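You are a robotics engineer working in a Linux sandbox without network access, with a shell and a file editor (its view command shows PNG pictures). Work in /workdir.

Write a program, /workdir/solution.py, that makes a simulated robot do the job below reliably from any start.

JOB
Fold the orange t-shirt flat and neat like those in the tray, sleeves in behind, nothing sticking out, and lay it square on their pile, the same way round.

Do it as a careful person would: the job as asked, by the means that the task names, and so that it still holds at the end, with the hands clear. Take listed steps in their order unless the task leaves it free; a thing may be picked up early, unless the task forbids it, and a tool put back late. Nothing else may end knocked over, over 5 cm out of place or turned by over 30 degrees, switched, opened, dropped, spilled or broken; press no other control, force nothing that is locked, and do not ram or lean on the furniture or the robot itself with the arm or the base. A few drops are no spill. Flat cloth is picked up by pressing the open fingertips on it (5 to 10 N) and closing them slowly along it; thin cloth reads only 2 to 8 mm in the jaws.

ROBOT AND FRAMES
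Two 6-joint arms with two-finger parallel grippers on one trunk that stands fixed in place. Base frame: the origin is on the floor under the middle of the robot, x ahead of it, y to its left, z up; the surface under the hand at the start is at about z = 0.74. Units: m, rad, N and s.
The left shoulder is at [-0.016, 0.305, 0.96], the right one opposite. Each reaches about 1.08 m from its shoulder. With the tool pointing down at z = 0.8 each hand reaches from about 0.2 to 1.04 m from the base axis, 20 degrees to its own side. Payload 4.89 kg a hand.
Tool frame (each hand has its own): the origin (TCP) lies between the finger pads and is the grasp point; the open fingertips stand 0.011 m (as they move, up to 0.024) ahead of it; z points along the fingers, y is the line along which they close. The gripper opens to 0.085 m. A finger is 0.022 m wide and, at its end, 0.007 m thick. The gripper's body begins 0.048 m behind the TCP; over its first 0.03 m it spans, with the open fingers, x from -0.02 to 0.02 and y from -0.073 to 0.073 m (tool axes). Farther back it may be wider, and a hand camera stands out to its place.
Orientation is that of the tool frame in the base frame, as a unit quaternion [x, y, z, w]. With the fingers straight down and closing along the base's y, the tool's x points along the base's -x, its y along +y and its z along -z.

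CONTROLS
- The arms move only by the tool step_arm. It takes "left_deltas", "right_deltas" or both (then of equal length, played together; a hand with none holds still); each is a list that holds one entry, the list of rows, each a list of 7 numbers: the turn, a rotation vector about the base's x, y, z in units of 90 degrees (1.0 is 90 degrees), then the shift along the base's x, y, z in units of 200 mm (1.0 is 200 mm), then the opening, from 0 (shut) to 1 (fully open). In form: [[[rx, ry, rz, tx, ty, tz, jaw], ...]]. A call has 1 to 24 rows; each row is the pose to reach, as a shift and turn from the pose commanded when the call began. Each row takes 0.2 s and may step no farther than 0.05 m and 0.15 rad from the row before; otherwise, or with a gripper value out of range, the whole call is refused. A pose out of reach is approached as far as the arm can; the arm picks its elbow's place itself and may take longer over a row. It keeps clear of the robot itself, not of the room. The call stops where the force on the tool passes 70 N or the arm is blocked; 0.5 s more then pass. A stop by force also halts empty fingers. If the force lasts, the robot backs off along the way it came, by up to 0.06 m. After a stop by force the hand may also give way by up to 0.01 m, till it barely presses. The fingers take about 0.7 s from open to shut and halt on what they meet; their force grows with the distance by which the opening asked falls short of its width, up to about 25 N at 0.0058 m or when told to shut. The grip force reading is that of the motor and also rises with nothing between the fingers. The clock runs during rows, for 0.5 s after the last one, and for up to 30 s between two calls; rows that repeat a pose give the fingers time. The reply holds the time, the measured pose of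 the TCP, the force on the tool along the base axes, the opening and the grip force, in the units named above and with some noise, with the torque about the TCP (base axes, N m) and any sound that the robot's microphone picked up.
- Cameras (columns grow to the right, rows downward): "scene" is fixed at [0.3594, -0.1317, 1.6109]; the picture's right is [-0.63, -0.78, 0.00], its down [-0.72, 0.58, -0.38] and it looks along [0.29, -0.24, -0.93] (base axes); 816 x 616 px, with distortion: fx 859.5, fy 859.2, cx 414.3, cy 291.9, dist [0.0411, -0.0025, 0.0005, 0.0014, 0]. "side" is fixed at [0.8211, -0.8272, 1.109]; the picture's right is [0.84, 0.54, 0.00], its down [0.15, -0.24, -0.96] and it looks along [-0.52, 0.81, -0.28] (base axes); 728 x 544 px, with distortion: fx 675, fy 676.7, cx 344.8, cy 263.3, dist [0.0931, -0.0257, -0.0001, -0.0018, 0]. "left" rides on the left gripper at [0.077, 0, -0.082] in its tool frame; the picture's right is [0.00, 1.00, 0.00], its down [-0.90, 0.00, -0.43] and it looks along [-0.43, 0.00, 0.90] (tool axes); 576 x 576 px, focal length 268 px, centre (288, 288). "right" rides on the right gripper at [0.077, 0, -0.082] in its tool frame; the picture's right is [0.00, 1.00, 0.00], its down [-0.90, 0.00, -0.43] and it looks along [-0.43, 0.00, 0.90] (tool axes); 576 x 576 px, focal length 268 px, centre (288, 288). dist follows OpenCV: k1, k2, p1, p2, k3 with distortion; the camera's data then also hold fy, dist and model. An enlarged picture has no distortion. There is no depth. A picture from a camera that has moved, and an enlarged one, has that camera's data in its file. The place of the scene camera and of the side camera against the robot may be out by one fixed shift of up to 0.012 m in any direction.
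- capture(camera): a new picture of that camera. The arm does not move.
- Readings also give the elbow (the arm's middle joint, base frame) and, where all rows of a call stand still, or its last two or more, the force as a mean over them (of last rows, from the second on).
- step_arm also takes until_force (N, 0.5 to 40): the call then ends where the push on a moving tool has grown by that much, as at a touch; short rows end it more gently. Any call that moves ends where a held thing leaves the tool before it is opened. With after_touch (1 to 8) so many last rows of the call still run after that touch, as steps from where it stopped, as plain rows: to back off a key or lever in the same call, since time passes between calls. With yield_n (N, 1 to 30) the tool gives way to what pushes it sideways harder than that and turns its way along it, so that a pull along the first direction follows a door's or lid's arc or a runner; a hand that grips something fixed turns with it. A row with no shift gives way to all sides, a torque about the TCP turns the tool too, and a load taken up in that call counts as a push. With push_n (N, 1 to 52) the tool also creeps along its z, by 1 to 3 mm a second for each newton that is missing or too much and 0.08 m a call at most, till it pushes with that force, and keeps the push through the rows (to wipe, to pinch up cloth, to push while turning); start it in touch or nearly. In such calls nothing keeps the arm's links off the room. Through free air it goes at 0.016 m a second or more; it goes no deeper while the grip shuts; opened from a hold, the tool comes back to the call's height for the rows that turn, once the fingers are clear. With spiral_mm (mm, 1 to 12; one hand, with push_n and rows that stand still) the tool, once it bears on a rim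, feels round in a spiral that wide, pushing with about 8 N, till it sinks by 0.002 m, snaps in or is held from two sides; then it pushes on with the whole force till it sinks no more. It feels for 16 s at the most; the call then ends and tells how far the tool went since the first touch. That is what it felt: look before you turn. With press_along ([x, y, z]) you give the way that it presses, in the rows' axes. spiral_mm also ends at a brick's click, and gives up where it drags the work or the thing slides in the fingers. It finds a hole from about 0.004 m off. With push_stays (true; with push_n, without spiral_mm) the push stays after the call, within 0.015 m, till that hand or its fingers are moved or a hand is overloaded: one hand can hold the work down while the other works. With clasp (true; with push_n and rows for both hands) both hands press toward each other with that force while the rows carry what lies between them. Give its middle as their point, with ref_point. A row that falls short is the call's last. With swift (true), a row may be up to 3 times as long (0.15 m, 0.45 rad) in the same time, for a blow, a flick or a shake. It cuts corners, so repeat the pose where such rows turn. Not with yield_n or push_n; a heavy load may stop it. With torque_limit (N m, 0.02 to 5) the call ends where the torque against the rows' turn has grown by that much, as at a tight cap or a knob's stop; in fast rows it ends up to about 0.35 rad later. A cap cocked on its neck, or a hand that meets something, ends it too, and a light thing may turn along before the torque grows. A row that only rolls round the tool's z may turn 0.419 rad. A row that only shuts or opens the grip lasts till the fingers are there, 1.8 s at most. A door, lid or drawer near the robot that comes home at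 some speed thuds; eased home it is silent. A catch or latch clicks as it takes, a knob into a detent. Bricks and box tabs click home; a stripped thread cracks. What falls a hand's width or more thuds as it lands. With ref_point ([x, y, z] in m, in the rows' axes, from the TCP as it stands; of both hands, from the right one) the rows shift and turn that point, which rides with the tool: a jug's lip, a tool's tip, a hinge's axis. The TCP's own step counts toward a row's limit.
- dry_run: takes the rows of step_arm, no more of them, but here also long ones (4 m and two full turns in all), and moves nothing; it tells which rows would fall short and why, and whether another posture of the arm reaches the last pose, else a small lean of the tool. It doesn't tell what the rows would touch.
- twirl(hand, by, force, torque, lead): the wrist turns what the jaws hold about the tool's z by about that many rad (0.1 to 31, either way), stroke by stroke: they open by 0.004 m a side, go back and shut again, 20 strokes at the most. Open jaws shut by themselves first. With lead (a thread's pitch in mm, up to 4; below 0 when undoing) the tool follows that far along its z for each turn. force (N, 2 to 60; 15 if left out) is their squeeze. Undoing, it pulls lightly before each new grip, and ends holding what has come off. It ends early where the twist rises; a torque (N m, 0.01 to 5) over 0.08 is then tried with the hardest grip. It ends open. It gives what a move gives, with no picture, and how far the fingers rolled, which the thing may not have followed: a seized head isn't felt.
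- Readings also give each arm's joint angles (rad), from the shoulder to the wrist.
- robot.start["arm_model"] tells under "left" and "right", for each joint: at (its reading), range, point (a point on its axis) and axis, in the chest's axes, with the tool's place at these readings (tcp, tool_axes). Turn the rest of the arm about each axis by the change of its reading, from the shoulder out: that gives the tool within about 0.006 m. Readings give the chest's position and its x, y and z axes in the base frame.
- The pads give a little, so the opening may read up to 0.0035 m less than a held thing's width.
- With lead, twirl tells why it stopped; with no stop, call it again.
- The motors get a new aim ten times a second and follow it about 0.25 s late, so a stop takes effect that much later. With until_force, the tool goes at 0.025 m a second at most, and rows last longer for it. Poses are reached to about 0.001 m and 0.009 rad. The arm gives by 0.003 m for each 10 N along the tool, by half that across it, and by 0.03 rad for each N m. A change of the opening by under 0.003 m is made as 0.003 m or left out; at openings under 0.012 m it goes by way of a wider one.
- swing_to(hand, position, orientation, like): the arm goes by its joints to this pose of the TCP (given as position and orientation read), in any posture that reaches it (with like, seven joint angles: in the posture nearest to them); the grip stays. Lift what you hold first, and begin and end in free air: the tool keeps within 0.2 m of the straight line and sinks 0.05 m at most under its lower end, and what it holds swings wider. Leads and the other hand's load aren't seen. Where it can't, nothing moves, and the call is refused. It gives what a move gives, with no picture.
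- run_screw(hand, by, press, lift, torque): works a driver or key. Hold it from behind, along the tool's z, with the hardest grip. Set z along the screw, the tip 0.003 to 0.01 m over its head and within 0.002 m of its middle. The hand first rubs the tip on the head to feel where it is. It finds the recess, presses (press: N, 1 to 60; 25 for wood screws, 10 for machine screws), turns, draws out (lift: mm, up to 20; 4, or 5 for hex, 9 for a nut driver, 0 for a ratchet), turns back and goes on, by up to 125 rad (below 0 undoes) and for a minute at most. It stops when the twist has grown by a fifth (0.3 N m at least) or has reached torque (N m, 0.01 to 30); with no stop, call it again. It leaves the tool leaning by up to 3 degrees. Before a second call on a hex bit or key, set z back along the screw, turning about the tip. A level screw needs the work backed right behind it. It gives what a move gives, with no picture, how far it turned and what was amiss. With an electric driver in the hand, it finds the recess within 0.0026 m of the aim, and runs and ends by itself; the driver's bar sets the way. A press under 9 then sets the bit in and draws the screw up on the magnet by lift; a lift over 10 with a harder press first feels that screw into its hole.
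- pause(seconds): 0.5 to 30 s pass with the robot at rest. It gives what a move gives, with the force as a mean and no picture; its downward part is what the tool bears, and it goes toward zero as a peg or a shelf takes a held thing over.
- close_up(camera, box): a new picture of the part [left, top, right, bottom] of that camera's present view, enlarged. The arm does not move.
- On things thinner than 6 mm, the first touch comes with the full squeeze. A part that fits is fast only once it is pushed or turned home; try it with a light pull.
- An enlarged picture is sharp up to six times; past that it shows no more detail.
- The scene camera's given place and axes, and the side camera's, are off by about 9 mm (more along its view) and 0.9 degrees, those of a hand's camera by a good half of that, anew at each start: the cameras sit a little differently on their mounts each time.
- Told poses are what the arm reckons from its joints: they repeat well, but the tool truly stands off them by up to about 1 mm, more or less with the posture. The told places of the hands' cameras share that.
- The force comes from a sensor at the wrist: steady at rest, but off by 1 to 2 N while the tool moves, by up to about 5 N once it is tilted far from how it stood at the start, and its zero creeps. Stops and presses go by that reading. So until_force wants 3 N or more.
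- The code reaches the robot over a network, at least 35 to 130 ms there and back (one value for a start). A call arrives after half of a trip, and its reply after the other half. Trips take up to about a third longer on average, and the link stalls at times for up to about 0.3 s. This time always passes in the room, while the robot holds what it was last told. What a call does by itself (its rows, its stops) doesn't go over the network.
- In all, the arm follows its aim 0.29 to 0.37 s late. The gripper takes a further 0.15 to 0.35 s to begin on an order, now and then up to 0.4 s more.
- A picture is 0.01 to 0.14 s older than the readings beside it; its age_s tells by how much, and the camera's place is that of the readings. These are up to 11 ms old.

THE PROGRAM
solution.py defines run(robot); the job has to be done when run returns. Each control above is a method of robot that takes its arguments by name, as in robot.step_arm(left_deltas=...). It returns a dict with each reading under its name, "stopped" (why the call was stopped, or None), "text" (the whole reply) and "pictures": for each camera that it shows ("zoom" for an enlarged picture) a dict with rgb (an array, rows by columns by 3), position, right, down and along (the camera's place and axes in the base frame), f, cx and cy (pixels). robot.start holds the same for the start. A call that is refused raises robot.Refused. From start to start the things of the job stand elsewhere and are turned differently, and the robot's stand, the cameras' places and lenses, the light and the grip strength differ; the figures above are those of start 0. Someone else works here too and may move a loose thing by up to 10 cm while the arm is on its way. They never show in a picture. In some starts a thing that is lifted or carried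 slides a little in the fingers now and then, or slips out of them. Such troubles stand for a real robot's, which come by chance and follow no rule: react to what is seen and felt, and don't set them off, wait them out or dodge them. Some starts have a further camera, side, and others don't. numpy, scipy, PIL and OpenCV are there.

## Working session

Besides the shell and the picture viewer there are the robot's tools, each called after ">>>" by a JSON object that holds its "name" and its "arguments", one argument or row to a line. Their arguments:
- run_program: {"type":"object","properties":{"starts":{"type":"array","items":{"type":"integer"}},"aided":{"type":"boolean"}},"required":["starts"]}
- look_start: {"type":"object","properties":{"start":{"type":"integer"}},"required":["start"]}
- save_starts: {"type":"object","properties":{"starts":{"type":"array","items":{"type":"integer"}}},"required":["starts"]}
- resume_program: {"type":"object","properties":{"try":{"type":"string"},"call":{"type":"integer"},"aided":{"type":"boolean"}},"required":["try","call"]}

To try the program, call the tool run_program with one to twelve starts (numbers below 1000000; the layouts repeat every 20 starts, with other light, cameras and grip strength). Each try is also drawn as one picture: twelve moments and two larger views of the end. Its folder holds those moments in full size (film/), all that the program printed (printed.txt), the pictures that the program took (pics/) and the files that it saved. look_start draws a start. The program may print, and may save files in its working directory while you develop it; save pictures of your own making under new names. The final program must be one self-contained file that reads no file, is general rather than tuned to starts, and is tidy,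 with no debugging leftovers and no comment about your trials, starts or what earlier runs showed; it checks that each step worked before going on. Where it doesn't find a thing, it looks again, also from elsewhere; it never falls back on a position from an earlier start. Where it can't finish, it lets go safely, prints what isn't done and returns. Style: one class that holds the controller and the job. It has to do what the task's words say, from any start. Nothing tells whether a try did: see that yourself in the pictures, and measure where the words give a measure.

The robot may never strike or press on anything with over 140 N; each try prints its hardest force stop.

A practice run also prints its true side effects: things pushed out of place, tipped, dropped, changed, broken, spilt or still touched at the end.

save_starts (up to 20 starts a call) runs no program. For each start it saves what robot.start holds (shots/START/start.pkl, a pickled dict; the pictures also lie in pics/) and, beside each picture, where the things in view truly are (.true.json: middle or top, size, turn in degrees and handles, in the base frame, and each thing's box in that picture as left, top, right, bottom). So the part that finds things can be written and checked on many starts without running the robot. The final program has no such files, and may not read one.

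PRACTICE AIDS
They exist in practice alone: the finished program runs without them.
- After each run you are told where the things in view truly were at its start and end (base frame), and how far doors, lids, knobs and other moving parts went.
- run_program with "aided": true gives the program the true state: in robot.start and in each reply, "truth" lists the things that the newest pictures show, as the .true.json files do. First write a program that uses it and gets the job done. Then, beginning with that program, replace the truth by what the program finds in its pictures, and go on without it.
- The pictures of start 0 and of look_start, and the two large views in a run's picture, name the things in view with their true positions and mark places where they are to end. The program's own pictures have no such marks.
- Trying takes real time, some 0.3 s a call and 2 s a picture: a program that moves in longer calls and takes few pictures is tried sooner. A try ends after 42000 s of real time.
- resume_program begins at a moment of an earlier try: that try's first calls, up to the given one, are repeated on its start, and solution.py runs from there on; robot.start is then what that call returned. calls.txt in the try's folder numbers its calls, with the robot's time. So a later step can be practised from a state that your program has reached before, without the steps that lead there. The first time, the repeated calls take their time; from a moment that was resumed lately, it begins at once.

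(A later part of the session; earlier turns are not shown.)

```bash
cd /workdir && cat src/c_vision.py
```

```text
    # ------------------------------------------------------------------ seeing the table

    def photo(self, xy, height=0.55, yaw=0.0):
        """A picture from the right hand, with the point xy in the middle of what the fingers leave free."""
        spot, base = dict(xy=np.asarray(xy), h=height, yaw=yaw, jaw=1.0, lean=np.zeros(2)), self.shoulder["right"][:2]
        for _ in range(12):
            position, turn = self.tool_pose("right", spot)
            eye, ray = position + turn.apply([0.077, 0, -0.082]), turn.apply([-0.12, 0, 1])
            spot["xy"] = spot["xy"] + 0.35 * (xy - (eye + ray * (self.table - eye[2]) / ray[2])[:2])
        spot["xy"] = base + heading(bearing(spot["xy"] - base)) * np.clip(length_of(spot["xy"] - base), TOO_NEAR + 0.02, 0.95)
        self.travel("right", dict(spot, speed=0.6), dict(rows=1))
        return self.snap()

    def snap(self):
        return self.robot.capture(camera="right")["pictures"]["right"]

    @staticmethod
    def camera(picture, mount):
        axes = np.column_stack([picture["right"], picture["down"], picture["along"]])
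        return picture["position"] + axes @ mount[3:], axes @ Rotation.from_rotvec(mount[:3]).as_matrix()

    def flatten(self, picture, h=0.003):
        """A picture warped onto the map at height h: what is seen, its brightness, and colour ratios taken against the table's."""
        eye, axes = self.camera(picture, self.mount)
        lens = [[picture["f"], 0, picture["cx"] - 0.5], [0, picture["f"], picture["cy"] - 0.5], [0, 0, 1]]
        warp = lens @ axes.T @ [[0, -CELL, FAR - eye[0]], [-CELL, 0, LEFT - eye[1]], [0, 0, self.table + h - eye[2]]]
        free = np.zeros(picture["rgb"].shape[:2], np.float32)
        free[2:320, 2:-2] = 1
        free[320:470, 205:-205] = self.at["right"]["jaw"] > 0.9
        layers = np.dstack([cv2.GaussianBlur(picture["rgb"].astype(np.float32), (0, 0), 0.6), free])
        flat = cv2.warpPerspective(layers, warp, MAP_SIZE, flags=cv2.INTER_LINEAR | cv2.WARP_INVERSE_MAP)
        red, green, blue = np.moveaxis(np.log(flat[..., :3] + 4), -1, 0)
        seen, tint = flat[..., 3] > 0.99, np.zeros(2) if self.tint is None else self.tint
        warm, yellow = (red - green - tint[0]) * seen, (green - blue - tint[1]) * seen
        tone = (warm + yellow) / 2
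        orange = tone + 0.185 * (flat[..., 0] / 255) ** 3 > 0.495   # glare pales both the cloth and the tray's wood
        return dict(seen=seen, light=green, warm=warm, yellow=yellow, tone=tone, orange=orange)

    def learn_tint(self, picture):
        """Take the commonest colour under the camera for the table's."""
        view = self.flatten(picture)
        near = view["seen"] & disc(self.middle, 0.25)
        colours = np.column_stack([view["warm"][near], view["yellow"][near]])
        tint = np.median(colours, axis=0)
        for radius in (0.15, 0.08, 0.05):
            tint = np.median(colours[length_of(colours - tint) < radius], axis=0)
        self.tint = tint

    @staticmethod
    def wood(view):
        return morphed((view["warm"] > 0) & (view["yellow"] > 0.14) & ~view["orange"], cv2.MORPH_OPEN, 0.004)

    @staticmethod
    def bare(view):
        return view["seen"] & (abs(view["warm"]) < 0.055) & (abs(view["yellow"]) < 0.09)

    def tub_in(self, picture):
        """The blue tub's footprint: where it shows both at the table's height and at its rim's."""
        foot, rim = (self.flatten(picture, h)["yellow"] < -0.15 for h in (0.0, TUB_RIM))
        return hulls(patches(morphed(foot & rim & (self.edge > -0.05), cv2.MORPH_OPEN, 0.008))[:1])

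    def tray_mask(self, margin):
        return drawn(placed(self.tray, rectangle(self.tray_size + 2 * margin)))

    def survey(self):
        """Map the table's edge, the tray and the other things on the table; returns the cloth beside the tray."""
        bare, wood, cloth = (np.zeros(MAP_SIZE[::-1], bool) for _ in range(3))
        pictures = [self.photo(self.middle + shift) for shift in ((0, 0), (0, -0.35), (0.2, -0.5), (0.15, 0), (0.05, 0.3))]
        if self.tint is None:
            self.learn_tint(pictures[0])
        for view in map(self.flatten, pictures):
            bare |= morphed(morphed(self.bare(view), cv2.MORPH_CLOSE, 0.002), cv2.MORPH_OPEN, 0.008)
            wood |= self.wood(view)
            cloth |= view["orange"]
        if self.edge is None:
            patch = points_of(largest(morphed(bare, cv2.MORPH_OPEN, 0.02)))
            if len(patch) * CELL ** 2 < 0.3:
                self.tint = None
                raise RuntimeError("the table was not found")
            self.edge = depth_in(drawn(cv2.boxPoints(cv2.minAreaRect(patch.astype(np.float32)))))
        top = self.edge > 0
        if self.tray is None:
            self.tray, self.tray_size = self.box(hulls(patches(morphed(wood & top & ~bare, cv2.MORPH_CLOSE, 0.02))[:1]), 0.0, "tray")
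        self.fit_tray(min(pictures, key=lambda picture: length_of(picture["position"][:2] - self.tray[:2])))
        tub = max(map(self.tub_in, pictures), key=area)
        if area(tub) > 0.03:
            self.tub, self.tub_size = self.box(tub, 0.0, "tub")
        cloth = largest(cloth & top & ~self.tray_mask(0.008))
        things = morphed(top & ~bare & ~self.tray_mask(0.02) & ~morphed(cloth, cv2.MORPH_DILATE, 0.008), cv2.MORPH_OPEN, 0.025)
        if self.room is not None:
            things |= (self.room < -0.01) & cloth
        self.room = -depth_in(hulls([patch for patch in patches(things) if cv2.contourArea(patch) * CELL ** 2 > 0.01])) - 0.01
        return cloth

    @staticmethod
    def box(mask, toward, name):
        """The box whose sides best follow a thing's outline: a frame at its middle, about along toward, and its two sizes."""
        if area(mask) < 0.03:
            raise RuntimeError("the %s was not found" % name)
        outline = points_of(rim_of(mask))
        centre, size, angle = cv2.minAreaRect(outline.astype(np.float32))
        quarters = int(np.round(wrap(toward - np.radians(angle)) / QUARTER))
        guess = [*centre, toward + wrap(np.radians(angle) - toward, QUARTER), *(size[::-1] if quarters % 2 else size)]
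        fit = least_squares(lambda box: box_gap(outline, box[:3], box[3:]), guess, loss="soft_l1", f_scale=0.002)
        return fit.x[:3], fit.x[3:] + CELL

    def fit_tray(self, picture):
        """Follow the tray by where its wood meets the table, as cloth may hide a part of it; True if enough of it shows."""
        view = self.flatten(picture, 0.012)
        beside = morphed(view["seen"] & (view["yellow"] < 0.09), cv2.MORPH_OPEN, 0.004)
        outline = points_of(rim_of(self.wood(view)) & morphed(beside, cv2.MORPH_DILATE, 0.006) & disc(self.tray[:2], 0.34))
        box = np.append(self.tray, self.tray_size)
        for scale, stiffness in ((0.04, 300), (0.012, 100), (0.003, 10)):
            def misses(box):
                return np.append(box_gap(outline, box[:3], box[3:] - CELL), np.tile(box[3:] - self.tray_size, stiffness))
            box = least_squares(misses, box, loss="cauchy", f_scale=scale).x
        trusted = np.count_nonzero(abs(box_gap(outline, box[:3], box[3:])) < 0.005) * CELL > 1.1 * self.tray_size.sum()
        if trusted:
            self.tray, self.tray_size = box[:3], box[3:]
        return trusted

    def find_tray(self):
        """Look at the tray from straight above; returns the picture."""
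        for height in (0.42, 0.46, 0.52):
            expected = self.tray[:2]
            picture = self.photo(expected + (0.03, 0), height)
            if self.fit_tray(picture) and length_of(self.tray[:2] - expected) < 0.04:
                return picture
        raise RuntimeError("the tray was not seen well enough")

    def find_tub(self):
        for height in (0.4, 0.45, 0.5):
            expected = self.tub[:2]
            self.tub, self.tub_size = self.box(self.tub_in(self.photo(expected - (0.1, 0), height)), self.tub[2], "tub")
            if length_of(self.tub[:2] - expected) < 0.04:
                break

    def pile_in(self, view):
        """The outline of the pile, without any cloth that lies beside the tray."""
        orange = morphed(morphed(view["orange"], cv2.MORPH_CLOSE, 0.002) & self.tray_mask(0.06), cv2.MORPH_OPEN, 0.004)
        middle = self.tray_mask(-0.04)
        return largest(morphed(filled([patch for patch in patches(orange) if np.any(filled([patch]) & middle)]), cv2.MORPH_CLOSE, 0.02))

    def calibrate(self):
        """Sight the pile's emblem from many poses, to find the camera's true mount."""
        centre, sightings = self.tray[:2], []
        pan = self.reach("right", centre, 0.0)[0]
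        for height, yaw, shift in ((0.45, 0, (0, 0)), (0.45, 1.5, (0.1, 0.1)), (0.2, 2.6, (0, 0)), (0.2, 0.5, (0, 0)),
                                   (0.2, -1.5, (0, 0)), (0.4, -2.6, (0.08, 0)), (0.35, -1.2, (0.15, 0)), (0.35, 0.3, (0, 0.18)),
                                   (0.35, 0, (0.05, -0.15))):
            picture = self.photo(centre + shift, height, pan + yaw)
            view = self.flatten(picture, self.pile_top)
            emblem = largest(self.print_in(view, hulls(patches(self.pile_in(view)))))
            if area(emblem) > 0.002 and not np.any(morphed(emblem, cv2.MORPH_DILATE, 0.01) & ~view["seen"]):
                eye, axes = self.camera(picture, self.mount)
                ray = (joined(points_of(emblem).mean(0), self.table + self.pile_top) - eye) @ axes
                sightings.append((picture, ray[:2] / ray[2]))
        if len(sightings) < 6:
            raise RuntimeError("the pile was not seen well enough")

        def misses(guess):
            cameras = [self.camera(picture, guess[:6]) for picture, _ in sightings]
            rays = np.array([(joined(guess[6:], self.table + self.pile_top) - eye) @ axes for eye, axes in cameras])
            errors = rays[:, :2] / rays[:, 2:] - [ray for _, ray in sightings]
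            return np.append(errors / 0.0015, guess[:6] / np.repeat([0.008, 0.005], 3))

        fit = least_squares(misses, [*self.mount, *centre], loss="soft_l1", x_scale=0.01)
        if np.percentile(abs(fit.fun[:-6]), 90) > 5:
            raise RuntimeError("the pile moved while it was sighted")
        self.mount = fit.x[:6]

    def find_pile(self):
        """Measure where the pile lies in the tray; returns its frame, at its middle and pointing to the collar."""
        view = self.flatten(self.find_tray(), self.pile_top)
        pile = self.pile_in(view)
        shirt = self.print_frame(view, pile)
        if shirt is None:
            raise RuntimeError("the pile was not found")
        frame, self.pile_size = self.box(pile, shirt[2], "pile")
        self.pile = joined(within(self.tray, frame[:2]), (frame[2] + shirt[2]) / 2 - self.tray[2])
        return shifted(self.tray, *self.pile)

    # ------------------------------------------------------------------ seeing the shirt

    def cloth_in(self, view):
        """The shirt's outline in a view."""
        usable = view["seen"] & (self.edge > 0) & ~self.tray_mask(0.008)
        return largest(morphed(usable & (view["tone"] > 0.22) & (view["yellow"] > 0.15), cv2.MORPH_CLOSE, 0.003))

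    def look(self, cloth, height=0.55, h=0.003):
        """Look at the shirt, which is thought to cover a patch, and move on until all of it is in the picture."""
        for _ in range(3):
            if area(cloth) < 0.008:
                break
            points = points_of(cloth)
            view = self.flatten(self.photo((points.min(0) + points.max(0)) / 2, height), h)
            view["cloth"] = cloth = self.cloth_in(view)
            if not np.any(morphed(cloth, cv2.MORPH_DILATE, 0.006) & ~view["seen"]):
                break
            height += 0.03
        if area(cloth) < 0.008:
            raise RuntimeError("the shirt was not found on the table")
        return dict(view, points=points_of(cloth), h=h)

    def confirm(self, view, xy):
        """Check, from over a grip, that the shirt still lies as it did in a view."""
        now = self.flatten(self.snap(), view["h"])
        cloth = self.cloth_in(now)
        gone = morphed(view["cloth"] & ~cloth & now["seen"] & disc(xy, 0.15), cv2.MORPH_OPEN, 0.012)
        if area(gone) > 0.25 * area(view["cloth"] & now["seen"] & disc(xy, 0.15)) or not np.any(cloth & disc(xy, 0.006)):
            raise RuntimeError("the shirt has moved")

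    @staticmethod
    def print_in(view, cloth):
        """The white print on a patch of cloth."""
        return morphed(morphed(cloth, cv2.MORPH_ERODE, 0.005) & (view["warm"] < 0.3) & (view["yellow"] < 0.25), cv2.MORPH_OPEN, 0.002)

    def print_frame(self, view, cloth):
        """The shirt's frame as its print tells it, or None unless both emblem and lettering show in full."""
        emblem = largest(self.print_in(view, cloth))
        if area(emblem) < 0.003:
            return None
        centre = points_of(emblem).mean(0)
        ring = morphed(cloth, cv2.MORPH_ERODE, 0.005) & disc(centre, 0.1) & ~morphed(emblem, cv2.MORPH_DILATE, 0.006)
        letters = points_of(ring & (view["tone"] < 0.7 * np.median(view["tone"][ring])))
        if len(letters) * CELL ** 2 < 0.0005:
            return None
        angle = bearing(centre - np.median(letters, axis=0))
        for _ in range(2):
            local = within(joined(centre, angle), letters)
            local = local[abs(local[:, 0] + 0.058) < 0.022]
            if len(local) < 50 or np.ptp(local[:, 1]) < 0.1:
                return None
            angle -= np.arctan(np.polyfit(local[:, 1], local[:, 0], 1)[0])
        return shifted(joined(centre, angle), -EMBLEM)

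    def evidence(self, view):
        """How well each place round the shirt suits each kind of probe, by the probe's direction, on a grid of double cells."""
        square = view["points"].mean(0) + grid(*[np.arange(-300, 300) * CELL] * 2).reshape(600, 600, 2)
        cloth, light = sampled(view["cloth"], square), sampled(view["light"], square)
        white = sampled(self.print_in(view, view["cloth"]), square)
        soft = cv2.GaussianBlur(cloth.astype(np.float32), (0, 0), 3)
        outward = np.arctan2(*np.gradient(-soft)[::-1])
        rim = rim_of(cloth) & (sampled(self.edge, square) > 0.006)
        inner = morphed(cloth, cv2.MORPH_ERODE, 0.008) & ~morphed(white, cv2.MORPH_DILATE, 0.008)

        def near(mask, sigma):
            distance = cv2.distanceTransform((~mask).astype(np.uint8), cv2.DIST_L2, 3)[::2, ::2]
            return np.exp(-(np.minimum(distance, 50) * CELL / sigma) ** 2 / 2)

        angles, dips = np.arange(BINS) * 2 * np.pi / BINS, []
        for angle in angles[:BINS // 2]:
            across, along = within(np.array([0, 0, angle]), grid(*[np.arange(-12, 13)] * 2)).T.reshape(2, 25, 25)
            bands = [np.exp(-((across - shift) / 0.8) ** 2 / 2 - (along / 5) ** 2 / 2) for shift in (-2.5, 0, 2.5)]
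            before, on, after = (cv2.filter2D(light, -1, band / band.sum()) for band in bands)
            dips.append(np.minimum(before, after) - on)
        least = np.maximum(3 * np.median(abs(np.array(dips)[:, inner])), 0.8 * np.max(dips, axis=0))
        return dict(rim=[near(rim & (abs(wrap(outward - angle)) < 0.3), 0.009) for angle in angles],
                    seam=[near(inner & (dip >= least), 0.007) for dip in dips] * 2,
                    white=[near(white, 0.008)] * BINS, cloth=[soft[::2, ::2]] * BINS, corner=square[0, 0])

    @staticmethod
    def match(evidence, kind, rows, frame, steps):
        """The summed evidence for probes of the pattern, for a frame shifted by up to so many grid steps each way."""
        middles = np.round((placed(frame, rows[:, :2]) - evidence["corner"]) / (2 * CELL)).astype(int)
        turns = np.round((rows[:, 2] + frame[2]) * BINS / (2 * np.pi)).astype(int) % BINS
        return sum(evidence[kind][turn][i - steps:i + steps + 1, j - steps:j + steps + 1]
                   for (i, j), turn in zip(np.clip(middles, steps, 299 - steps), turns))

    @staticmethod
    def peak(scores):
        """The best of the scores that match gives, and the shift that it stands for."""
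        return scores.max(), (np.array(np.unravel_index(scores.argmax(), scores.shape)) - len(scores) // 2) * 2 * CELL

    def fit_shirt(self, view):
        """Add to a view the frame (at the hem's middle, pointing to the collar) where the pattern fits best, and its score."""
        view["evidence"] = evidence = self.evidence(view)
        kinds = [("rim", probes(HEM_AND_SIDE), 1.0), ("rim", probes(SLEEVE), 0.5), ("rim", probes(YOKE), 1.3),
                 ("seam", np.vstack([probes(seam) for seam in SEAMS]), 0.9), ("white", joined(mirrored(PRINT), 0.0), 1.2),
                 ("cloth", probes(BEYOND, step=0.025), -1.5)]

        def fitted(frame, steps):
            score, shift = self.peak(sum(weight * self.match(evidence, kind, rows, frame, steps) for kind, rows, weight in kinds))
            return score, frame + joined(shift, 0.0)

        fits = [fitted(shifted(joined(view["points"].mean(0), angle), -0.25), 40) for angle in np.radians(np.arange(0, 360, 3))]
        middle = shifted(max(fits, key=lambda fit: fit[0])[1], 0.25)
        fits = [fitted(shifted(middle + (0, 0, turn), -0.25), 3) for turn in np.radians(np.arange(-2, 2.1, 0.5))]
        view["score"], view["frame"] = max(fits, key=lambda fit: fit[0])

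    def corners(self, view):
        """The shirt's corners that lie open to be pinched, by name and side: the grip, and how doubtful it is."""
        frame, found = view["frame"], {}
        local = within(frame, view["points"])
        for side in (1, -1):
            for name, line in (("hem", [(0, 0.07), (0, 0.168), (0.1, 0.171)]), ("shoulder", YOKE[:4])):
                rows = probes(line, [side], 0.008)
                strayed = length_of(grid(*[np.arange(-7, 8) * 2 * CELL] * 2)).reshape(15, 15)
                score, shift = self.peak(self.match(view["evidence"], "rim", rows, frame, 7) / len(rows) - 5 * strayed)
                if score > 0.55 and (name == "hem" or view["score"] > 42):
                    found[name, side] = shifted(frame, *grip_of(name, side)) + joined(shift, 0.0), 3 * (1 - score)
            sleeve = local[(side * local[:, 1] > 0.15) & (local[:, 0] > 0.2)]
            if len(sleeve):
                grip, blunt = self.tip(view["points"], placed(frame, sleeve[np.argmax(sleeve @ heading(side * 0.9))]))
                if blunt < 0.4 and length_of(within(frame, grip[:2]) - (0.36, side * 0.23)) < 0.1:
                    found["cuff", side] = grip, 3 * lack(0.25, blunt)
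        return found

    @staticmethod
    def tip(points, end):
        """The grip for the tip of cloth that ends at a point, and how blunt that tip is."""
        near = points[length_of(points - end) < 0.05]
        way = bearing(end - near.mean(0))
        return shifted(joined(end, way), -0.025, 0, QUARTER), len(near) * CELL ** 2 / (np.pi * 0.05 ** 2)
```

```bash
cd /workdir && cat src/d_spread.py
```

```text
    # ------------------------------------------------------------------ laying the shirt out with both hands

    @staticmethod
    def hold(span, drop, spots=None):
        """How the hands hold the shirt, which is taut at about span and hangs down by drop, once they have pinched it at some spots."""
        hold = dict(span=span, half=span / 2, drop=drop, splay=0.0, twist=dict.fromkeys(HANDS, 0.0))
        if spots:
            frame = between(spots["right"]["xy"], spots["left"]["xy"])
            hold.update(spots=spots, frame=frame, twist={hand: spots[hand]["yaw"] - frame[2] for hand in HANDS})
        return hold

    @staticmethod
    def lifting(hold, end, sense):
        """The stations from the pinch up to the hang, for a lay that drags to the left (sense 1) or right of the hands' line."""
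        spots, start = hold["spots"], shifted(end, 0, -sense * (hold["drop"] + 0.025))
        slack = dict(hold, half=min(hold["span"], length_of(spots["left"]["xy"] - spots["right"]["xy"])) / 2)
        return [spots, {hand: dict(spot, h=max(spot["h"], 0.08), jaw=0, speed=0.24) for hand, spot in spots.items()}] + [
            abreast(hold["frame"] + share * (start - hold["frame"]), slack, rise * (hold["drop"] + 0.04), speed=0.35)
            for share, rise in ((0.1, 0.65), (0.35, 1), (0.7, 1), (1, 1))]

    def lowering(self, hold, end, sense):
        """The stations from the hang down to the table."""
        drop = hold["drop"]
        return [abreast(shifted(end, 0, -sense * behind), hold, h, sense * lean, speed=speed) for behind, h, lean, speed in (
            (drop + 0.025, drop + 0.005, 0, 0.2), (drop / 2 + 0.012, drop / 2 + 0.005, 0.15, 0.24), (0.045, 0.036, 0.4, 0.24),
            (0, 0.018, 0.5, 0.12))] + self.leaving(end, hold, sense, 0.018)

    @staticmethod
    def leaving(end, hold, sense, h):
        """Stations that open the leaning hands and draw them off the held edge, so that it falls flat."""
        return [abreast(shifted(end, 0, sense * ahead), hold, h + rise, sense * 0.5, jaw=0.4, rows=rows, speed=speed)
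                for ahead, rise, rows, speed in ((0.002, 0, 3, 0.2), (0.004, 0, 2, 0.2), (0.03, 0.04, 1, 0.15), (0.03, 0.145, 1, 0.24))]

    def lay(self, name, hold, end, sense, view=None):
        """Pinch the shirt with the hands that do not hold it yet, hang it, pull it taut, and draw it down onto the table."""
        self.history.append(name)
        turns = self.rehearse(self.lifting(hold, end, sense) + self.lowering(hold, end, sense), self.tray, 2)[1]
        up = self.turned(self.lifting(hold, end, sense), turns)
        self.pinch({hand: spot for hand, spot in up[0].items() if spot["jaw"] > 0}, view, 0.0025 if "waist" in name else 0.001)
        self.move(up[1:])
        self.check_hold(HANDS)
        start = between(self.at["right"]["xy"], self.at["left"]["xy"])
        self.move([{hand: dict(xy=placed(start, (-INWARD[hand] * (hold["span"] / 2 + 0.035), 0)), speed=0.1) for hand in HANDS}], until_force=3)
        self.check_hold(HANDS)
        half = length_of(self.at["left"]["xy"] - self.at["right"]["xy"]) / 2 - 0.004
        self.hanging(2 * half)
        self.move(self.turned(self.lowering(dict(hold, half=half), end, sense), turns))
        self.ends = placed(end, [(half, 0), (-half, 0)])
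        self.park()

    def hanging(self, span):
        pass

    # ------------------------------------------------------------------ choosing the next lay

    def shared(self, first, second):
        """The spots for the right hand to take one grip and the left another, and the cost: infinite where there is no room."""
        spots = dict(left=self.spot_for("left", second), right=self.spot_for("right", first))
        room = self.rehearse([spots], self.tray)[0]
        room = np.min([room, *(sampled(self.edge, spot["xy"]) - 0.015 for spot in spots.values())], axis=0)
        return spots, np.where(room > 0, 15 * lack(room, 0.025) + 0.5 * length_of(spots["left"]["lean"]), np.inf)

    def pinches(self, grips):
        """The ways to take the shirt by two of some grips: their names, the side of the hands' line that it lies on, the spots, the cost."""
        for (first, second, same, poor), side in itertools.product(HOLDS, (1, -1)):
            pair = [(first, side), (second, side * same)]
            for right, left in [pair, pair[::-1]][:1 + (first != second)] * all(key in grips for key in pair):
                spots, cost = self.shared(grips[right][0], grips[left][0])
                if first == "waist":
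                    cost = cost + sum(5 * lack(0.35, abs(np.cos(spot["yaw"] - grips[left][0][..., 2]))) for spot in spots.values())
                bulk = np.sign(within(between(grip_of(*right)[:2], grip_of(*left)[:2]), (0.3, 0))[1])
                yield (right[0], left[0]), bulk, spots, cost + poor + grips[right][1] + grips[left][1]

    @staticmethod
    def hung(names):
        """For the shirt in two hands: the span, the drop, and the outline and the frame that it is laid out with, as (along, behind)."""
        right, left = grip_of(names[0], 1)[:2], grip_of(names[1], -1 if names[0] == names[1] else 1)[:2]
        line, outline = between(right, left), mirrored(SLEEVE[2:3] * (names[0] != names[1]) + BODY)
        mirror = (1, np.sign(within(line, (0.3, 0))[1]))
        cloth, axis = within(line, outline) * mirror, within(line, [(0, 0), (1, 0)]) * mirror
        return length_of(right - left) + (0.12 if names == ("cuff", "cuff") else 0.015), cloth[:, 1].max(), joined(cloth[:, :1], abs(cloth[:, 1]) - 0.015), axis

    def lay_places(self, span, drop, cloth, sense, trays):
        """The frames that the hands may end a lay in, and their costs.  cloth is given as (along the hands' line, behind it)."""
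        ends = grid(np.arange(0.24, 1.0, 0.02), np.arange(-0.6, 0.25, 0.02), np.radians(np.arange(-40, 221, 10)))
        for hand, (behind, h) in itertools.product(HANDS, ((-0.03, 0.06), (drop + 0.025, drop + 0.04))):
            ends = ends[self.spare(hand, placed(ends, (-INWARD[hand] * span / 2, -sense * behind)), h) > 0]
        ground, held = (placed(ends[:, None], np.multiply(points, (1, -sense))) for points in (cloth, [(span / 2, 0), (-span / 2, 0)]))
        free, top = np.min([sampled(self.room, ground)] + [self.tray_gap(ground, tray) for tray in trays], axis=0), sampled(self.edge, ground)
        costs = 10 * lack(free, 0.02).max(1) + 30 * lack(free, 0).max(1) + 20 * lack(sampled(self.edge, held), 0.04).max(1)
        costs += 15 * lack(top, 0.01).mean(1) + 15 * lack(0.2, np.mean(top < 0, 1))
        strains = np.zeros(len(ends))
        for count, part in ((3000, slice(0, None, 5)), (400, slice(None))):
            order = np.argsort(costs + strains)[:count]
            ends, costs = ends[order], costs[order]
            room = self.rehearse(self.lowering(self.hold(span, drop), ends, sense)[part], self.tray)[0]
            strains = np.where(room > 0, 20 * lack(room, 0.03), np.inf)
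        return ends, costs + strains

    def outlook(self, pinches, up):
        """What it will cost at best to get a shirt that lies face up, or not, into half by way of one of some pinches."""
        return np.min([np.minimum(15.0, cost + min(self.plans[names, sense, up == (sense != bulk)][1].min() for sense in (1, -1)))
                       for names, bulk, _, cost in pinches if up or "waist" not in names], axis=0)

    def foresee(self):
        """Plan the lays for every hold, each with what it will cost from there until the shirt lies in half."""
        lays = {}
        for names, sense in itertools.product({hold[:2][::way] for hold in HOLDS for way in (1, -1)}, (1, -1)):
            span, drop, cloth, axis = self.hung(names)
            ends, costs = self.half_places(sense) if "waist" in names else self.lay_places(span, drop, cloth, sense, [self.tray])
            self.plans[names, sense, False] = ends, costs + np.inf
            self.plans[names, sense, True] = ends, costs + (0 if "waist" in names else np.inf)
            if "waist" not in names:
                hem, toward = (placed(ends, point * (1, -sense)) for point in axis)
                frames = joined(hem, bearing(toward - hem))
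                grips = {key: (shifted(frames, *grip_of(*key)), 0.0) for key in itertools.product(GRIPS, (1, -1))}
                lays[names, sense] = ends, costs, list(self.pinches(grips))
        for _, ((names, sense), (ends, costs, pinches)), up in itertools.product(range(4), lays.items(), (True, False)):
            self.plans[names, sense, up] = ends, costs + 1 + self.outlook(pinches, up)

    def options(self, grips, up):
        """The lays by two of some grips, for a shirt that lies face up or not, or either way (None)."""
        for (names, bulk, spots, cost), sense in itertools.product(self.pinches(grips), (1, -1)):
            name = " and ".join(sorted(names))
            cost += 0.6 * (self.history[-1:] == [name]) + 0.3 * self.history[-4:].count(name)
            plans = [self.plans[names, sense, face == (sense != bulk)] for face in (True, False) if up in (face, None)]
            yield name, self.hold(*self.hung(names)[:2], spots), sense, plans[0][0], cost + np.mean([plan[1] for plan in plans], axis=0)

    def best_lay(self, options):
        """The cheapest lay that the arms have room for, as (name, hold, end, sense); None if there is none."""
        least, best = np.inf, None
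        for name, hold, sense, ends, costs in sorted(options, key=lambda option: option[-1].min()):
            if costs.min() < least:
                order = np.argsort(costs + 0.03 * abs(ends[:, 2] - hold["frame"][2]))[:150]
                room = self.rehearse(self.lifting(hold, ends[order], sense) + self.lowering(hold, ends[order], sense), self.tray, 2)[0]
                costs = np.where(room > 0, costs[order] + 10 * lack(room, 0.02) + 0.03 * abs(ends[order, 2] - hold["frame"][2]), np.inf)
                if costs.min() < least:
                    least, best = costs.min(), (name, hold, ends[order[costs.argmin()]], sense)
        self.chose(least, best)
        return best

    def chose(self, *best):
        pass

    # ------------------------------------------------------------------ spreading

    def lane(self):
        """The left and the right end of a free stretch of table that both arms reach."""
        lanes = grid(np.arange(0.3, 0.9, 0.02), np.arange(-0.5, 0.15, 0.02), np.radians(np.arange(70, 171, 10)))
        ground, ends = placed(lanes[:, None], grid(np.linspace(-0.28, 0.28, 7), (-0.11, 0.11))), placed(lanes[:, None], [(0.23, 0), (-0.23, 0)])
        free = np.min([sampled(self.edge, ground), sampled(self.room, ground), self.tray_gap(ground, self.tray)], axis=0)
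        cost = lack(free, 0.04).max(1) + 0.01 * abs(lanes[:, 2] - QUARTER)
        for hand in HANDS:
            cost += 3 * lack(self.spare(hand, ends, 0.58), 0.06).max(1)
        return ends[cost.argmin()]

    def draw_out(self, hand, start, end, low):
        """Hang the shirt from one hand and draw it down along the table."""
        self.go(hand, dict(h=max(self.at[hand]["h"], 0.15), speed=0.4), dict(xy=start, h=0.58, lean=(0, 0), speed=0.5), dict(rows=2),
                dict(xy=end, h=low, speed=0.36))

    def tip_grip(self, hand, points, score):
        """The spot that pinches the best tip of cloth that a hand can get at."""
        free = np.min([sampled(self.edge, points) + 0.02, sampled(self.room, points) - 0.03, self.tray_gap(points, self.tray),
                       self.spare(hand, points, 0.0) - 0.02], axis=0)
        return self.spot_for(hand, self.tip(points, points[np.argmax(score - 5 * lack(free, 0.03))])[0])

    def take_tip(self, hand, spot, start, end, view=None):
        stations = self.prepared([{hand: spot}, {hand: dict(spot, xy=start, h=0.58)}, {hand: dict(spot, xy=end, h=0.1)}], self.tray)
        self.pinch(stations[0], view)

    def open_up(self, view):
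        """Hang the shirt by a tip, twice over, to bring out two far corners; then lay it out by those."""
        (left_end, right_end), points = self.lane(), view["points"]
        tries = self.history.count("tips")
        self.history.append("tips")
        away = points - points.mean(0)
        spot = self.tip_grip("right", points, length_of(away) + 0.3 * min(tries, 1) * away @ heading(2.4 * tries))
        self.take_tip("right", spot, left_end, right_end, view)
        self.draw_out("right", left_end, right_end, 0.05)
        self.release(["right"])
        points = self.look(disc((left_end + right_end) / 2, 0.1), 0.5)["points"]
        self.park("right")
        self.take_tip("left", self.tip_grip("left", points, length_of(points - right_end)), right_end, left_end)
        self.draw_out("left", right_end, left_end, 0.11)
        self.check_hold(["left"])
        points = points_of(self.cloth_in(self.flatten(self.photo(right_end, 0.4))))
        if len(points) < 500:
            raise RuntimeError("the trailing tip was not seen")
        spots = dict(left=dict(self.at["left"]), right=self.tip_grip("right", points, length_of(points - left_end)))
        hold, options = self.hold(0.55, 0.35, spots), []
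        for sense in (1, -1):
            ends, costs = self.lay_places(0.55, 0.35, mirrored([(0, 0.25), (0.12, 0.23), (0.24, 0.12), (0.32, 0.03), (0.1, 0.08)])[:, ::-1], sense, [self.tray])
            pinches = [pinch for side in (1, -1) for pinch in self.pinches({("hem", 1): (shifted(ends, 0, -sense * 0.28), 0.0),
                                                                            ("cuff", 1): (shifted(ends, side * 0.23, 0, QUARTER), 0.0)})]
            options.append(("ends", hold, sense, ends, costs + (self.outlook(pinches, True) + self.outlook(pinches, False)) / 2))
        lay = self.best_lay(options)
        if lay is None:
            raise RuntimeError("there is no room to lay the shirt out")
        self.lay(*lay)

    def apex_options(self, view):
        """The lays by the tip that trailed and by one of the ends that the shirt was last held by."""
        points = view["points"]
        apex = self.tip(points, points[np.argmax(abs(within(between(*self.ends[::-1]), points)[:, 1]))])[0]
        for end in self.ends:
            grip, blunt = self.tip(points, points[np.argmin(length_of(points - 2 * end + points.mean(0)))])
            yield from self.options({("hem", 1): (apex, 1.0), ("cuff", 1): (grip, 3 * blunt)}, None)

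    def spread(self, view):
        """Lay the shirt out once more, in the way that promises most; in the end that is by its waist."""
        self.foresee()
        recent, options = self.history[-5:], []
        if view["score"] > (35 if "tips" in recent else 45):
            up = area(self.print_in(view, view["cloth"]) & disc(placed(view["frame"], (EMBLEM, 0)), 0.06)) > 0.001
            grips = {(name, side): (grip, doubt + 0.4 * (name != "cuff" and any(length_of(grip[:2] - end) < 0.07 for end in self.ends)))
                     for (name, side), (grip, doubt) in self.corners(view).items()}
            options += self.options({**grips, **self.waist_grips(view)}, up if up or view["score"] > 50 else None)
        if recent[-1:] == ["ends"]:
            options += self.apex_options(view)
        lay = self.best_lay(options)
        if lay is None:
            self.open_up(view)
        else:
            self.lay(*lay, view)
```

```bash
cd /workdir && cat src/e_fold.py
```

```text
    # ------------------------------------------------------------------ folding in half

    @staticmethod
    def extent(local, axis, at):
        """From where to where the cloth reaches along one axis of a frame, at a place on the other."""
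        band = local[abs(local[:, 1 - axis] - at) < 0.004, axis]
        return np.array([band.min(), band.max()]) if len(band) else np.zeros(2)

    def cloth_within(self, view, frame, length):
        """The cloth's points in a frame, with those of a body so long that would hang over the table's edge."""
        body = grid(np.arange(0, length, CELL), np.arange(-0.168, 0.169, CELL))
        return np.vstack([within(frame, view["points"]), body[sampled(self.edge, placed(frame, body)) < 0.004]])

    def waist_grips(self, view):
        """The grips for folding the shirt in half, by name and side; none unless it lies face up and is flat there."""
        frame = self.print_frame(view, view["cloth"])
        if frame is None:
            return {}
        skew = wrap(view["frame"][2] - frame[2])
        frame = shifted(shifted(frame, EMBLEM, 0, 0.6 * skew * (abs(skew) < 0.1)), -EMBLEM)
        local = self.cloth_within(view, frame, 0.43)
        sides = np.array([self.extent(local, 1, u) * (-1, 1) for u in (0.1, 0.13, 0.16, 0.19, 0.22)])
        ends = np.array([self.extent(local, 0, v) for v in (-0.11, 0, 0.11)])
        if sides.min() < 0.152 or sides[:3].max() > 0.2 or ends[:, 0].max() > 0.055 or ends[:, 1].min() < 0.385:
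            return {}
        along, across, _ = GRIPS["waist"]
        return {("waist", side): (shifted(frame, along, side * min(across + 0.005, edge - 0.024)), 0.0)
                for side, edge in zip((-1, 1), sides[2:].min(0))}

    def half_places(self, sense):
        """The frames to end a lay by the waist in, so that the halved shirt can be lifted onto the pile, and their costs."""
        berth = self.plan_berth()
        cloth = mirrored([(-0.02, 0.06), (-0.02, 0.172), (0.04, 0.2), (0.13, 0.205), (0.22, 0.17), (0.225, 0.06), (0.1, 0.06)])[:, ::-1]
        ends, costs = self.lay_places(2 * GRIPS["waist"][1] + 0.015, 0.24, cloth, sense, [self.tray, (self.tray + berth) / 2, berth])
        room = self.rehearse(self.side_stations(shifted(ends, 0, sense * 0.02, -sense * QUARTER), 0.192, 0.245, berth), None)[0]
        room = np.minimum(room, self.tray_gap(placed(ends[:, None], cloth * (1, -sense)), berth).min(1) + 0.02)
        return ends, np.where(room > 0, costs + 30 * lack(room, 0.025), np.inf)

    def halved(self, view):
        """For a shirt that lies neatly in half: the frame at its fold, how far its shoulder is from that, and its length.  Else None."""
        frame = self.print_frame(view, view["cloth"])
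        if frame is None:
            return None
        local, across = within(frame, view["points"]), np.arange(-0.12, 0.13, 0.02)
        fold = np.array([self.extent(local, 0, v)[0] for v in across])
        slope, middle = np.polyfit(across, fold, 1)
        half = shifted(shifted(frame, EMBLEM + 0.04, 0, -slope), middle - EMBLEM - 0.04)
        local = self.cloth_within(view, half, 0.235)
        length = max(self.extent(local, 0, v)[1] for v in across[1:-1])
        crooked = abs(slope) > 0.1 or np.std(fold - slope * across) > 0.005 or abs(middle - GRIPS["waist"][0]) > 0.022
        if crooked or not 0.222 < length < 0.268 or min(self.extent(local, 1, 0.03) * (-1, 1)) < 0.145:
            return None
        return half, 0.426 - middle, length

    # ------------------------------------------------------------------ the tub

    def tub_way(self, goal):
        """The frames that the tub passes on its way to a goal, keeping to the far side of the table, and the spots that hold it there."""
        corner = joined(np.maximum(self.tub[:2], goal[..., :2]), np.where(goal[..., 1] < self.tub[1], goal[..., 2], self.tub[2]))
        frames = refined(np.array(np.broadcast_arrays(self.tub, corner, goal)), 6)
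        return frames, placed(frames, (0.002 - self.tub_size[0] / 2, -0.05))

    def slide_tub(self, goal):
        """Take the tub by its near wall and slide it until it stands at a goal."""
        for _ in range(4):
            self.find_tub()
            if length_of(goal[:2] - self.tub[:2]) < 0.015 and abs(goal[2] - self.tub[2]) < 0.1:
                return
            spots = [dict(xy=xy, yaw=frame[2] + QUARTER, lean=np.zeros(2), speed=0.15) for frame, xy in zip(*self.tub_way(goal))]
            self.travel("right", dict(spots[0], h=TRANSIT, jaw=0.8, speed=0.5))
            if self.go("right", dict(h=TUB_RIM - 0.035, speed=0.1), until_force=6):
                continue
            self.go("right", dict(jaw=0))
            if self.reading["right_width"] > 0.0005:
                self.go("right", *spots[6::2])
                self.tub = goal
            self.release(["right"])
        raise RuntimeError("the tub could not be slid into place")

    def clear_tub(self):
        """Slide the tub as far to the right as it goes, behind the tray, to free the middle of the table."""
        cloth = self.survey()
        if self.tub is None:
            return True
        self.find_tub()
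        others = [patch for patch in patches(self.room < -0.01) if cv2.pointPolygonTest(patch, cells(self.tub[:2]), False) < 0]
        goals = joined(self.tub[:2] + grid(np.arange(0, 0.2, 0.01), np.arange(0, -1.0, -0.03)), 0.0)
        frames, grips = self.tub_way(goals)
        things = points_of(rim_of(cloth | filled(others) | self.tray_mask(0.04)))[::8]
        cost = goals[:, 1] + 5 * lack(box_gap(things, frames[..., None, :], self.tub_size).min((0, 2)), 0.05)
        cost += 30 * lack(sampled(self.edge, frames[..., :2]), min(0.14, sampled(self.edge, self.tub[:2]) - 0.01)).max(0)
        cost += 20 * lack(0.05, self.reach("right", grips[6:], TUB_RIM)[1]).max(0)
        if goals[cost.argmin(), 1] < self.tray[1] + 0.2 and self.reach("right", grips[0, 0], TUB_RIM)[1] < 0.15:
            if self.tub_home is None:
                self.tub_home = self.tub
            self.slide_tub(goals[cost.argmin()])
        return True

    def return_tub(self):
        if self.tub_home is not None:
            self.survey()
            self.slide_tub(self.tub_home)
        return True

    # ------------------------------------------------------------------ the tray

    def plan_berth(self, cloth=None):
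        """Where to slide the tray so that both hands can work over the pile: clear of some cloth, or no farther than need be."""
        home = self.tray if self.tray_home is None else self.tray_home
        distance, turn, slant = grid(np.arange(0, 0.6, 0.015), (-0.36, -0.24, -0.12, 0, 0.12), (-0.08, 0, 0.08)).T
        trays = joined(home[:2] + distance[:, None] * heading(home[2] + QUARTER + turn / 2 + slant), home[2] + turn)
        corners = placed(trays[:, None], rectangle(self.tray_size))
        sides = placed(trays[:, None], [(0, side * (self.tray_size[1] / 2 + 0.04)) for side in (1, -1)])
        swept = np.linspace(placed(home, rectangle(self.tray_size)), corners, 5)[1:]
        free = np.min([sampled(self.room, swept).min((0, 2)) - 0.01, sampled(self.room, sides).min(1) - 0.06, distance - 0.8 * abs(turn),
                       sampled(self.edge, trays[:, :2]) - min(0.13, sampled(self.edge, home[:2]) - 0.02),
                       self.spare("right", sides, 0.0).min(1) + 0.02], axis=0)
        trays, corners = trays[free >= 0], corners[free >= 0]
        if not len(trays):
            raise RuntimeError("the tray has no room to slide")
        room = self.rehearse(self.side_stations(None, 0.192, 0.245, trays), None, 3)[0]
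        cost = corners[:, :, 1].max(1) + 12 * lack(room, 0.018)
        if cloth is not None:
            gaps = [self.tray_gap(cloth[::20], on_the_way[:, None]).min(1) for on_the_way in (trays, (trays + home) / 2)]
            cost += 8 * lack(room, 0.03) + 20 * lack(np.minimum(*gaps), 0.012)
        return trays[cost.argmin()]

    def slide_tray(self, goal):
        """Push the tray with two fingertips until it stands at a goal."""
        for _ in range(4):
            self.find_tray()
            miss, turn = goal[:2] - self.tray[:2], wrap(goal[2] - self.tray[2])
            side = int(np.round(wrap(bearing(miss) - self.tray[2] - turn / 2) / QUARTER))
            if length_of(miss) < (0.012 if side % 2 else 0.025):
                break
            turn = np.clip(turn, *np.array([-1, 1]) * length_of(miss) / 0.7)
            way, behind = self.tray[2] + side * QUARTER, self.tray_size[side % 2] / 2 + 0.011
            course = way + turn / 2 + np.clip(wrap(bearing(miss) - way - turn / 2), -0.15, 0.15)

            def pushing(share, back, h, speed):
                xy = self.tray[:2] + share * (miss @ heading(course)) * heading(course - (1 - share) * turn / 2)
                yaw = way + share * turn
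                return {"right": dict(xy=xy - (behind + back) * heading(yaw), h=h, yaw=yaw, jaw=1.0, lean=np.zeros(2), speed=speed)}

            stations = [pushing(0, 0.025, TRANSIT, 0.5), pushing(0, 0.025, 0.1, 0.24), pushing(0, 0.025, -0.008, 0.1), pushing(0, -0.005, -0.008, 0.06)]
            stations += [pushing(share, 0, -0.008, 0.1) for share in (0.25, 0.5, 0.75, 1)] + [pushing(1, 0.015, -0.008, 0.1), pushing(1, 0.015, TRANSIT, 0.24)]
            room, turns = self.rehearse(stations, None)
            if room < -0.025:
                break
            stations = self.turned(stations, turns)
            self.travel("right", *(station["right"] for station in stations[:2]))
            if self.move(stations[2:3], until_force=6) and self.at["right"]["h"] > -0.002:
                continue
            self.move(stations[3:])
            self.tray = joined(self.tray[:2] + (miss @ heading(course)) * heading(course), self.tray[2] + turn)
        if length_of(goal[:2] - self.tray[:2]) > 0.04:
            raise RuntimeError("the tray could not be slid into place")

    def return_tray(self):
        if self.tray_home is not None:
            self.slide_tray(self.tray_home)
            self.tray_home = None
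        return True

    # ------------------------------------------------------------------ onto the pile

    def side_stations(self, half, shoulder, length, tray):
        """The stations that take a halved shirt by the line of its left side's fold and lay it on the pile.

        The hands pinch it leaning apart and then stand up, which spreads it as it hangs.  The left flap turns
        under as it is lifted.  The right one lands first, and the rest is brought back over it.  Without half,
        the frame at the shirt's fold, only the stations over the pile are given.
        """
        def line(frame, across):
            return between(placed(frame, (shoulder, across)), placed(frame, (0.02, across)))

        hold, top = dict(half=shoulder / 2 - 0.004, splay=0.12, twist=dict.fromkeys(HANDS, 0.0)), self.pile_top
        goal = shifted(shifted(shifted(tray, *self.pile), 0.008, 0.002, 0.03), -length / 2)
        over, end = line(goal, 0.1), line(goal, 0.085)
        stations = [abreast(over, hold, top + 0.39, speed=0.3), abreast(over, hold, top + 0.385, speed=0.2, rows=3)]
        stations += [abreast(line(goal, across), hold, top + h, -lean, speed=speed) for across, h, lean, speed in (
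            (-0.02, 0.3, 0, 0.2), (-0.135, 0.22, 0, 0.2), (-0.097, 0.188, 0, 0.15), (-0.011, 0.111, 0.2, 0.15),
            (0.058, 0.05, 0.4, 0.15), (0.085, 0.022, 0.5, 0.12))] + self.leaving(end, hold, -1, top + 0.022)
        if half is None:
            return stations
        pinch = {hand: self.levelled(hand, abreast(line(half, SIDE_FOLD), dict(hold, half=shoulder / 2 - 0.01, splay=splay), 0.003, jaw=0.5)[hand])
                 for hand, splay in zip(HANDS, (0.45, 0.25))}
        return [pinch, abreast(line(half, SIDE_FOLD - 0.01), hold, 0.08, speed=0.2), abreast(line(half, 0), hold, top + 0.39, speed=0.3),
                abreast((line(half, 0) + over) / 2, hold, top + 0.39, speed=0.3)] + stations

    def stack(self, view):
        """Slide the tray in, and fold the halved shirt's sides under while laying it on the pile."""
        tries = self.history[-3:].count("side")
        self.history.append("side")
        self.find_pile()
        berth = self.plan_berth(view["points"])
        if self.tray_home is None:
            self.tray_home = self.tray
        self.slide_tray(berth)
        self.find_pile()
        view = self.look(view["cloth"], 0.42, 0.006)
        shape = self.halved(view)
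        if shape is None:
            raise RuntimeError("the halved shirt has been disturbed")
        half, shoulder, length = shape
        stations = self.prepared(self.side_stations(half, shoulder - 0.015 * tries, length, self.tray), None)
        self.pinch(stations[0], view, 0.003)
        self.move(stations[1:5])
        self.check_hold(HANDS)
        self.hanging(0.0)
        self.move(stations[5:])
        self.history.append("stacked")

    def faults(self):
        """How far the shirt on the pile is off, each as a share of what is allowed: turn, place along and across, overhang, loose ends."""
        view = self.flatten(self.find_tray(), self.pile_top + 0.018)
        pile, cloth = shifted(self.tray, *self.pile), self.pile_in(view)
        shirt = self.print_frame(view, cloth)
        if shirt is None:
            return np.array([np.inf])
        outline = points_of(rim_of(cloth))
        place = within(pile, placed(shirt, (EMBLEM + 0.018, 0)))
        overhang, loose = (box_gap(outline, *box).max() for box in ((pile, self.pile_size), self.box(cloth, pile[2], "shirt")))
        return abs(np.array([wrap(shirt[2] - pile[2]) / 0.14, *(place / 0.025), overhang / 0.035, loose / 0.015]))

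    def take_off(self):
        """Lift the shirt off the pile and draw it down on the table."""
        tries = self.history.count("off")
        self.history.append("off")
        xy = placed(shifted(self.tray, *self.pile), 0.07 * heading(0.7 + 2.4 * tries))
        left_end, right_end = self.lane()
        self.take_tip("right", dict(self.spot_for("right", joined(xy, QUARTER)), h=self.pile_top + 0.005), left_end, right_end)
        self.go("right", dict(h=0.55, speed=0.3))
        self.draw_out("right", left_end, right_end, 0.05)
        self.release(["right"])

    # ------------------------------------------------------------------ the job

    def get_ready(self):
        """Map the table, feel its height and the pile's, true up the camera, and measure the pile."""
        cloth = self.survey()
        spots = points_of((self.edge > 0.08) & (self.room > 0.1) & (depth_in(cloth | self.tray_mask(0.0)) < -0.12))
        if not len(spots):
            raise RuntimeError("no bare table was found")
        self.table += self.touch(spots[np.argmin(lack(self.spare("right", spots, 0.0), 0.2) + 0.1 * length_of(spots - self.middle))])
        self.at = {hand: self.spot_of(hand) for hand in HANDS}
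        self.pile_top = self.touch(self.tray[:2])
        self.calibrate()
        self.find_pile()
        self.edge = None
        return True

    def advance(self):
        """Do the step that the shirt's state calls for; True once it lies neatly on the pile."""
        cloth = self.survey()
        if area(cloth) < 0.02 and "side" in self.history:
            self.return_tray()
            if self.history[-1] == "stacked" and self.faults().max() < 1:
                return True
            self.take_off()
            return False
        view = self.look(cloth)
        self.fit_shirt(view)
        if self.halved(view) and self.history[-3:] != ["side"] * 3:
            self.stack(view)
        elif self.tray_home is not None:
            self.return_tray()
        else:
            self.spread(view)
        return False

    def withdraw(self):
        self.park("right")
        return True

    def let_go(self, order):
        """Leave the hands empty, with the shirt on the table, and the left arm out of the way."""
        self.sent = {hand: self.measured(hand) for hand in HANDS}
        self.at = {hand: self.spot_of(hand) for hand in HANDS}
        shut = sorted((hand for hand in HANDS if self.at[hand]["jaw"] == 0), key=lambda hand: self.reading[hand + "_width"])
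        carrying = [hand for hand in shut if self.at[hand]["h"] > 0.07][-1:]
        if len(shut) > len(carrying):
            self.release([hand for hand in shut if hand not in carrying])
        for hand in carrying:
            self.park(OTHER[hand])
            self.draw_out(hand, *self.lane()[::int(INWARD[hand])], 0.06)
            self.release([hand])
        for hand in order:
            self.park(hand)

    def persist(self, step, tries):
        """Repeat a step, each time with empty hands, until it reports success; False if it never does."""
        troubles = 0
        for _ in range(tries):
            try:
                self.let_go(("right", "left") if troubles in (2, 4) else ("left",))
                if step():
                    return True
                troubles = 0
            except RuntimeError as trouble:
                self.troubled(trouble)
                troubles += 1
                if troubles > 7:
                    break
        return False

    def troubled(self, trouble):
        print("Trying again:", trouble)

    def run(self):
        ready = self.persist(self.get_ready, 4)
        if ready:
            self.persist(self.clear_tub, 3)
        if not (ready and self.persist(self.advance, 36)):
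            print("Not done: the shirt does not lie neatly folded on the pile.")
        for step, failure in ((self.return_tray, "the tray is not back in its place"), (self.return_tub, "the tub is not back in its place"),
                              (self.withdraw, "the hands are not withdrawn")):
            if not self.persist(step, 4):
                print("Not done: %s." % failure)
```

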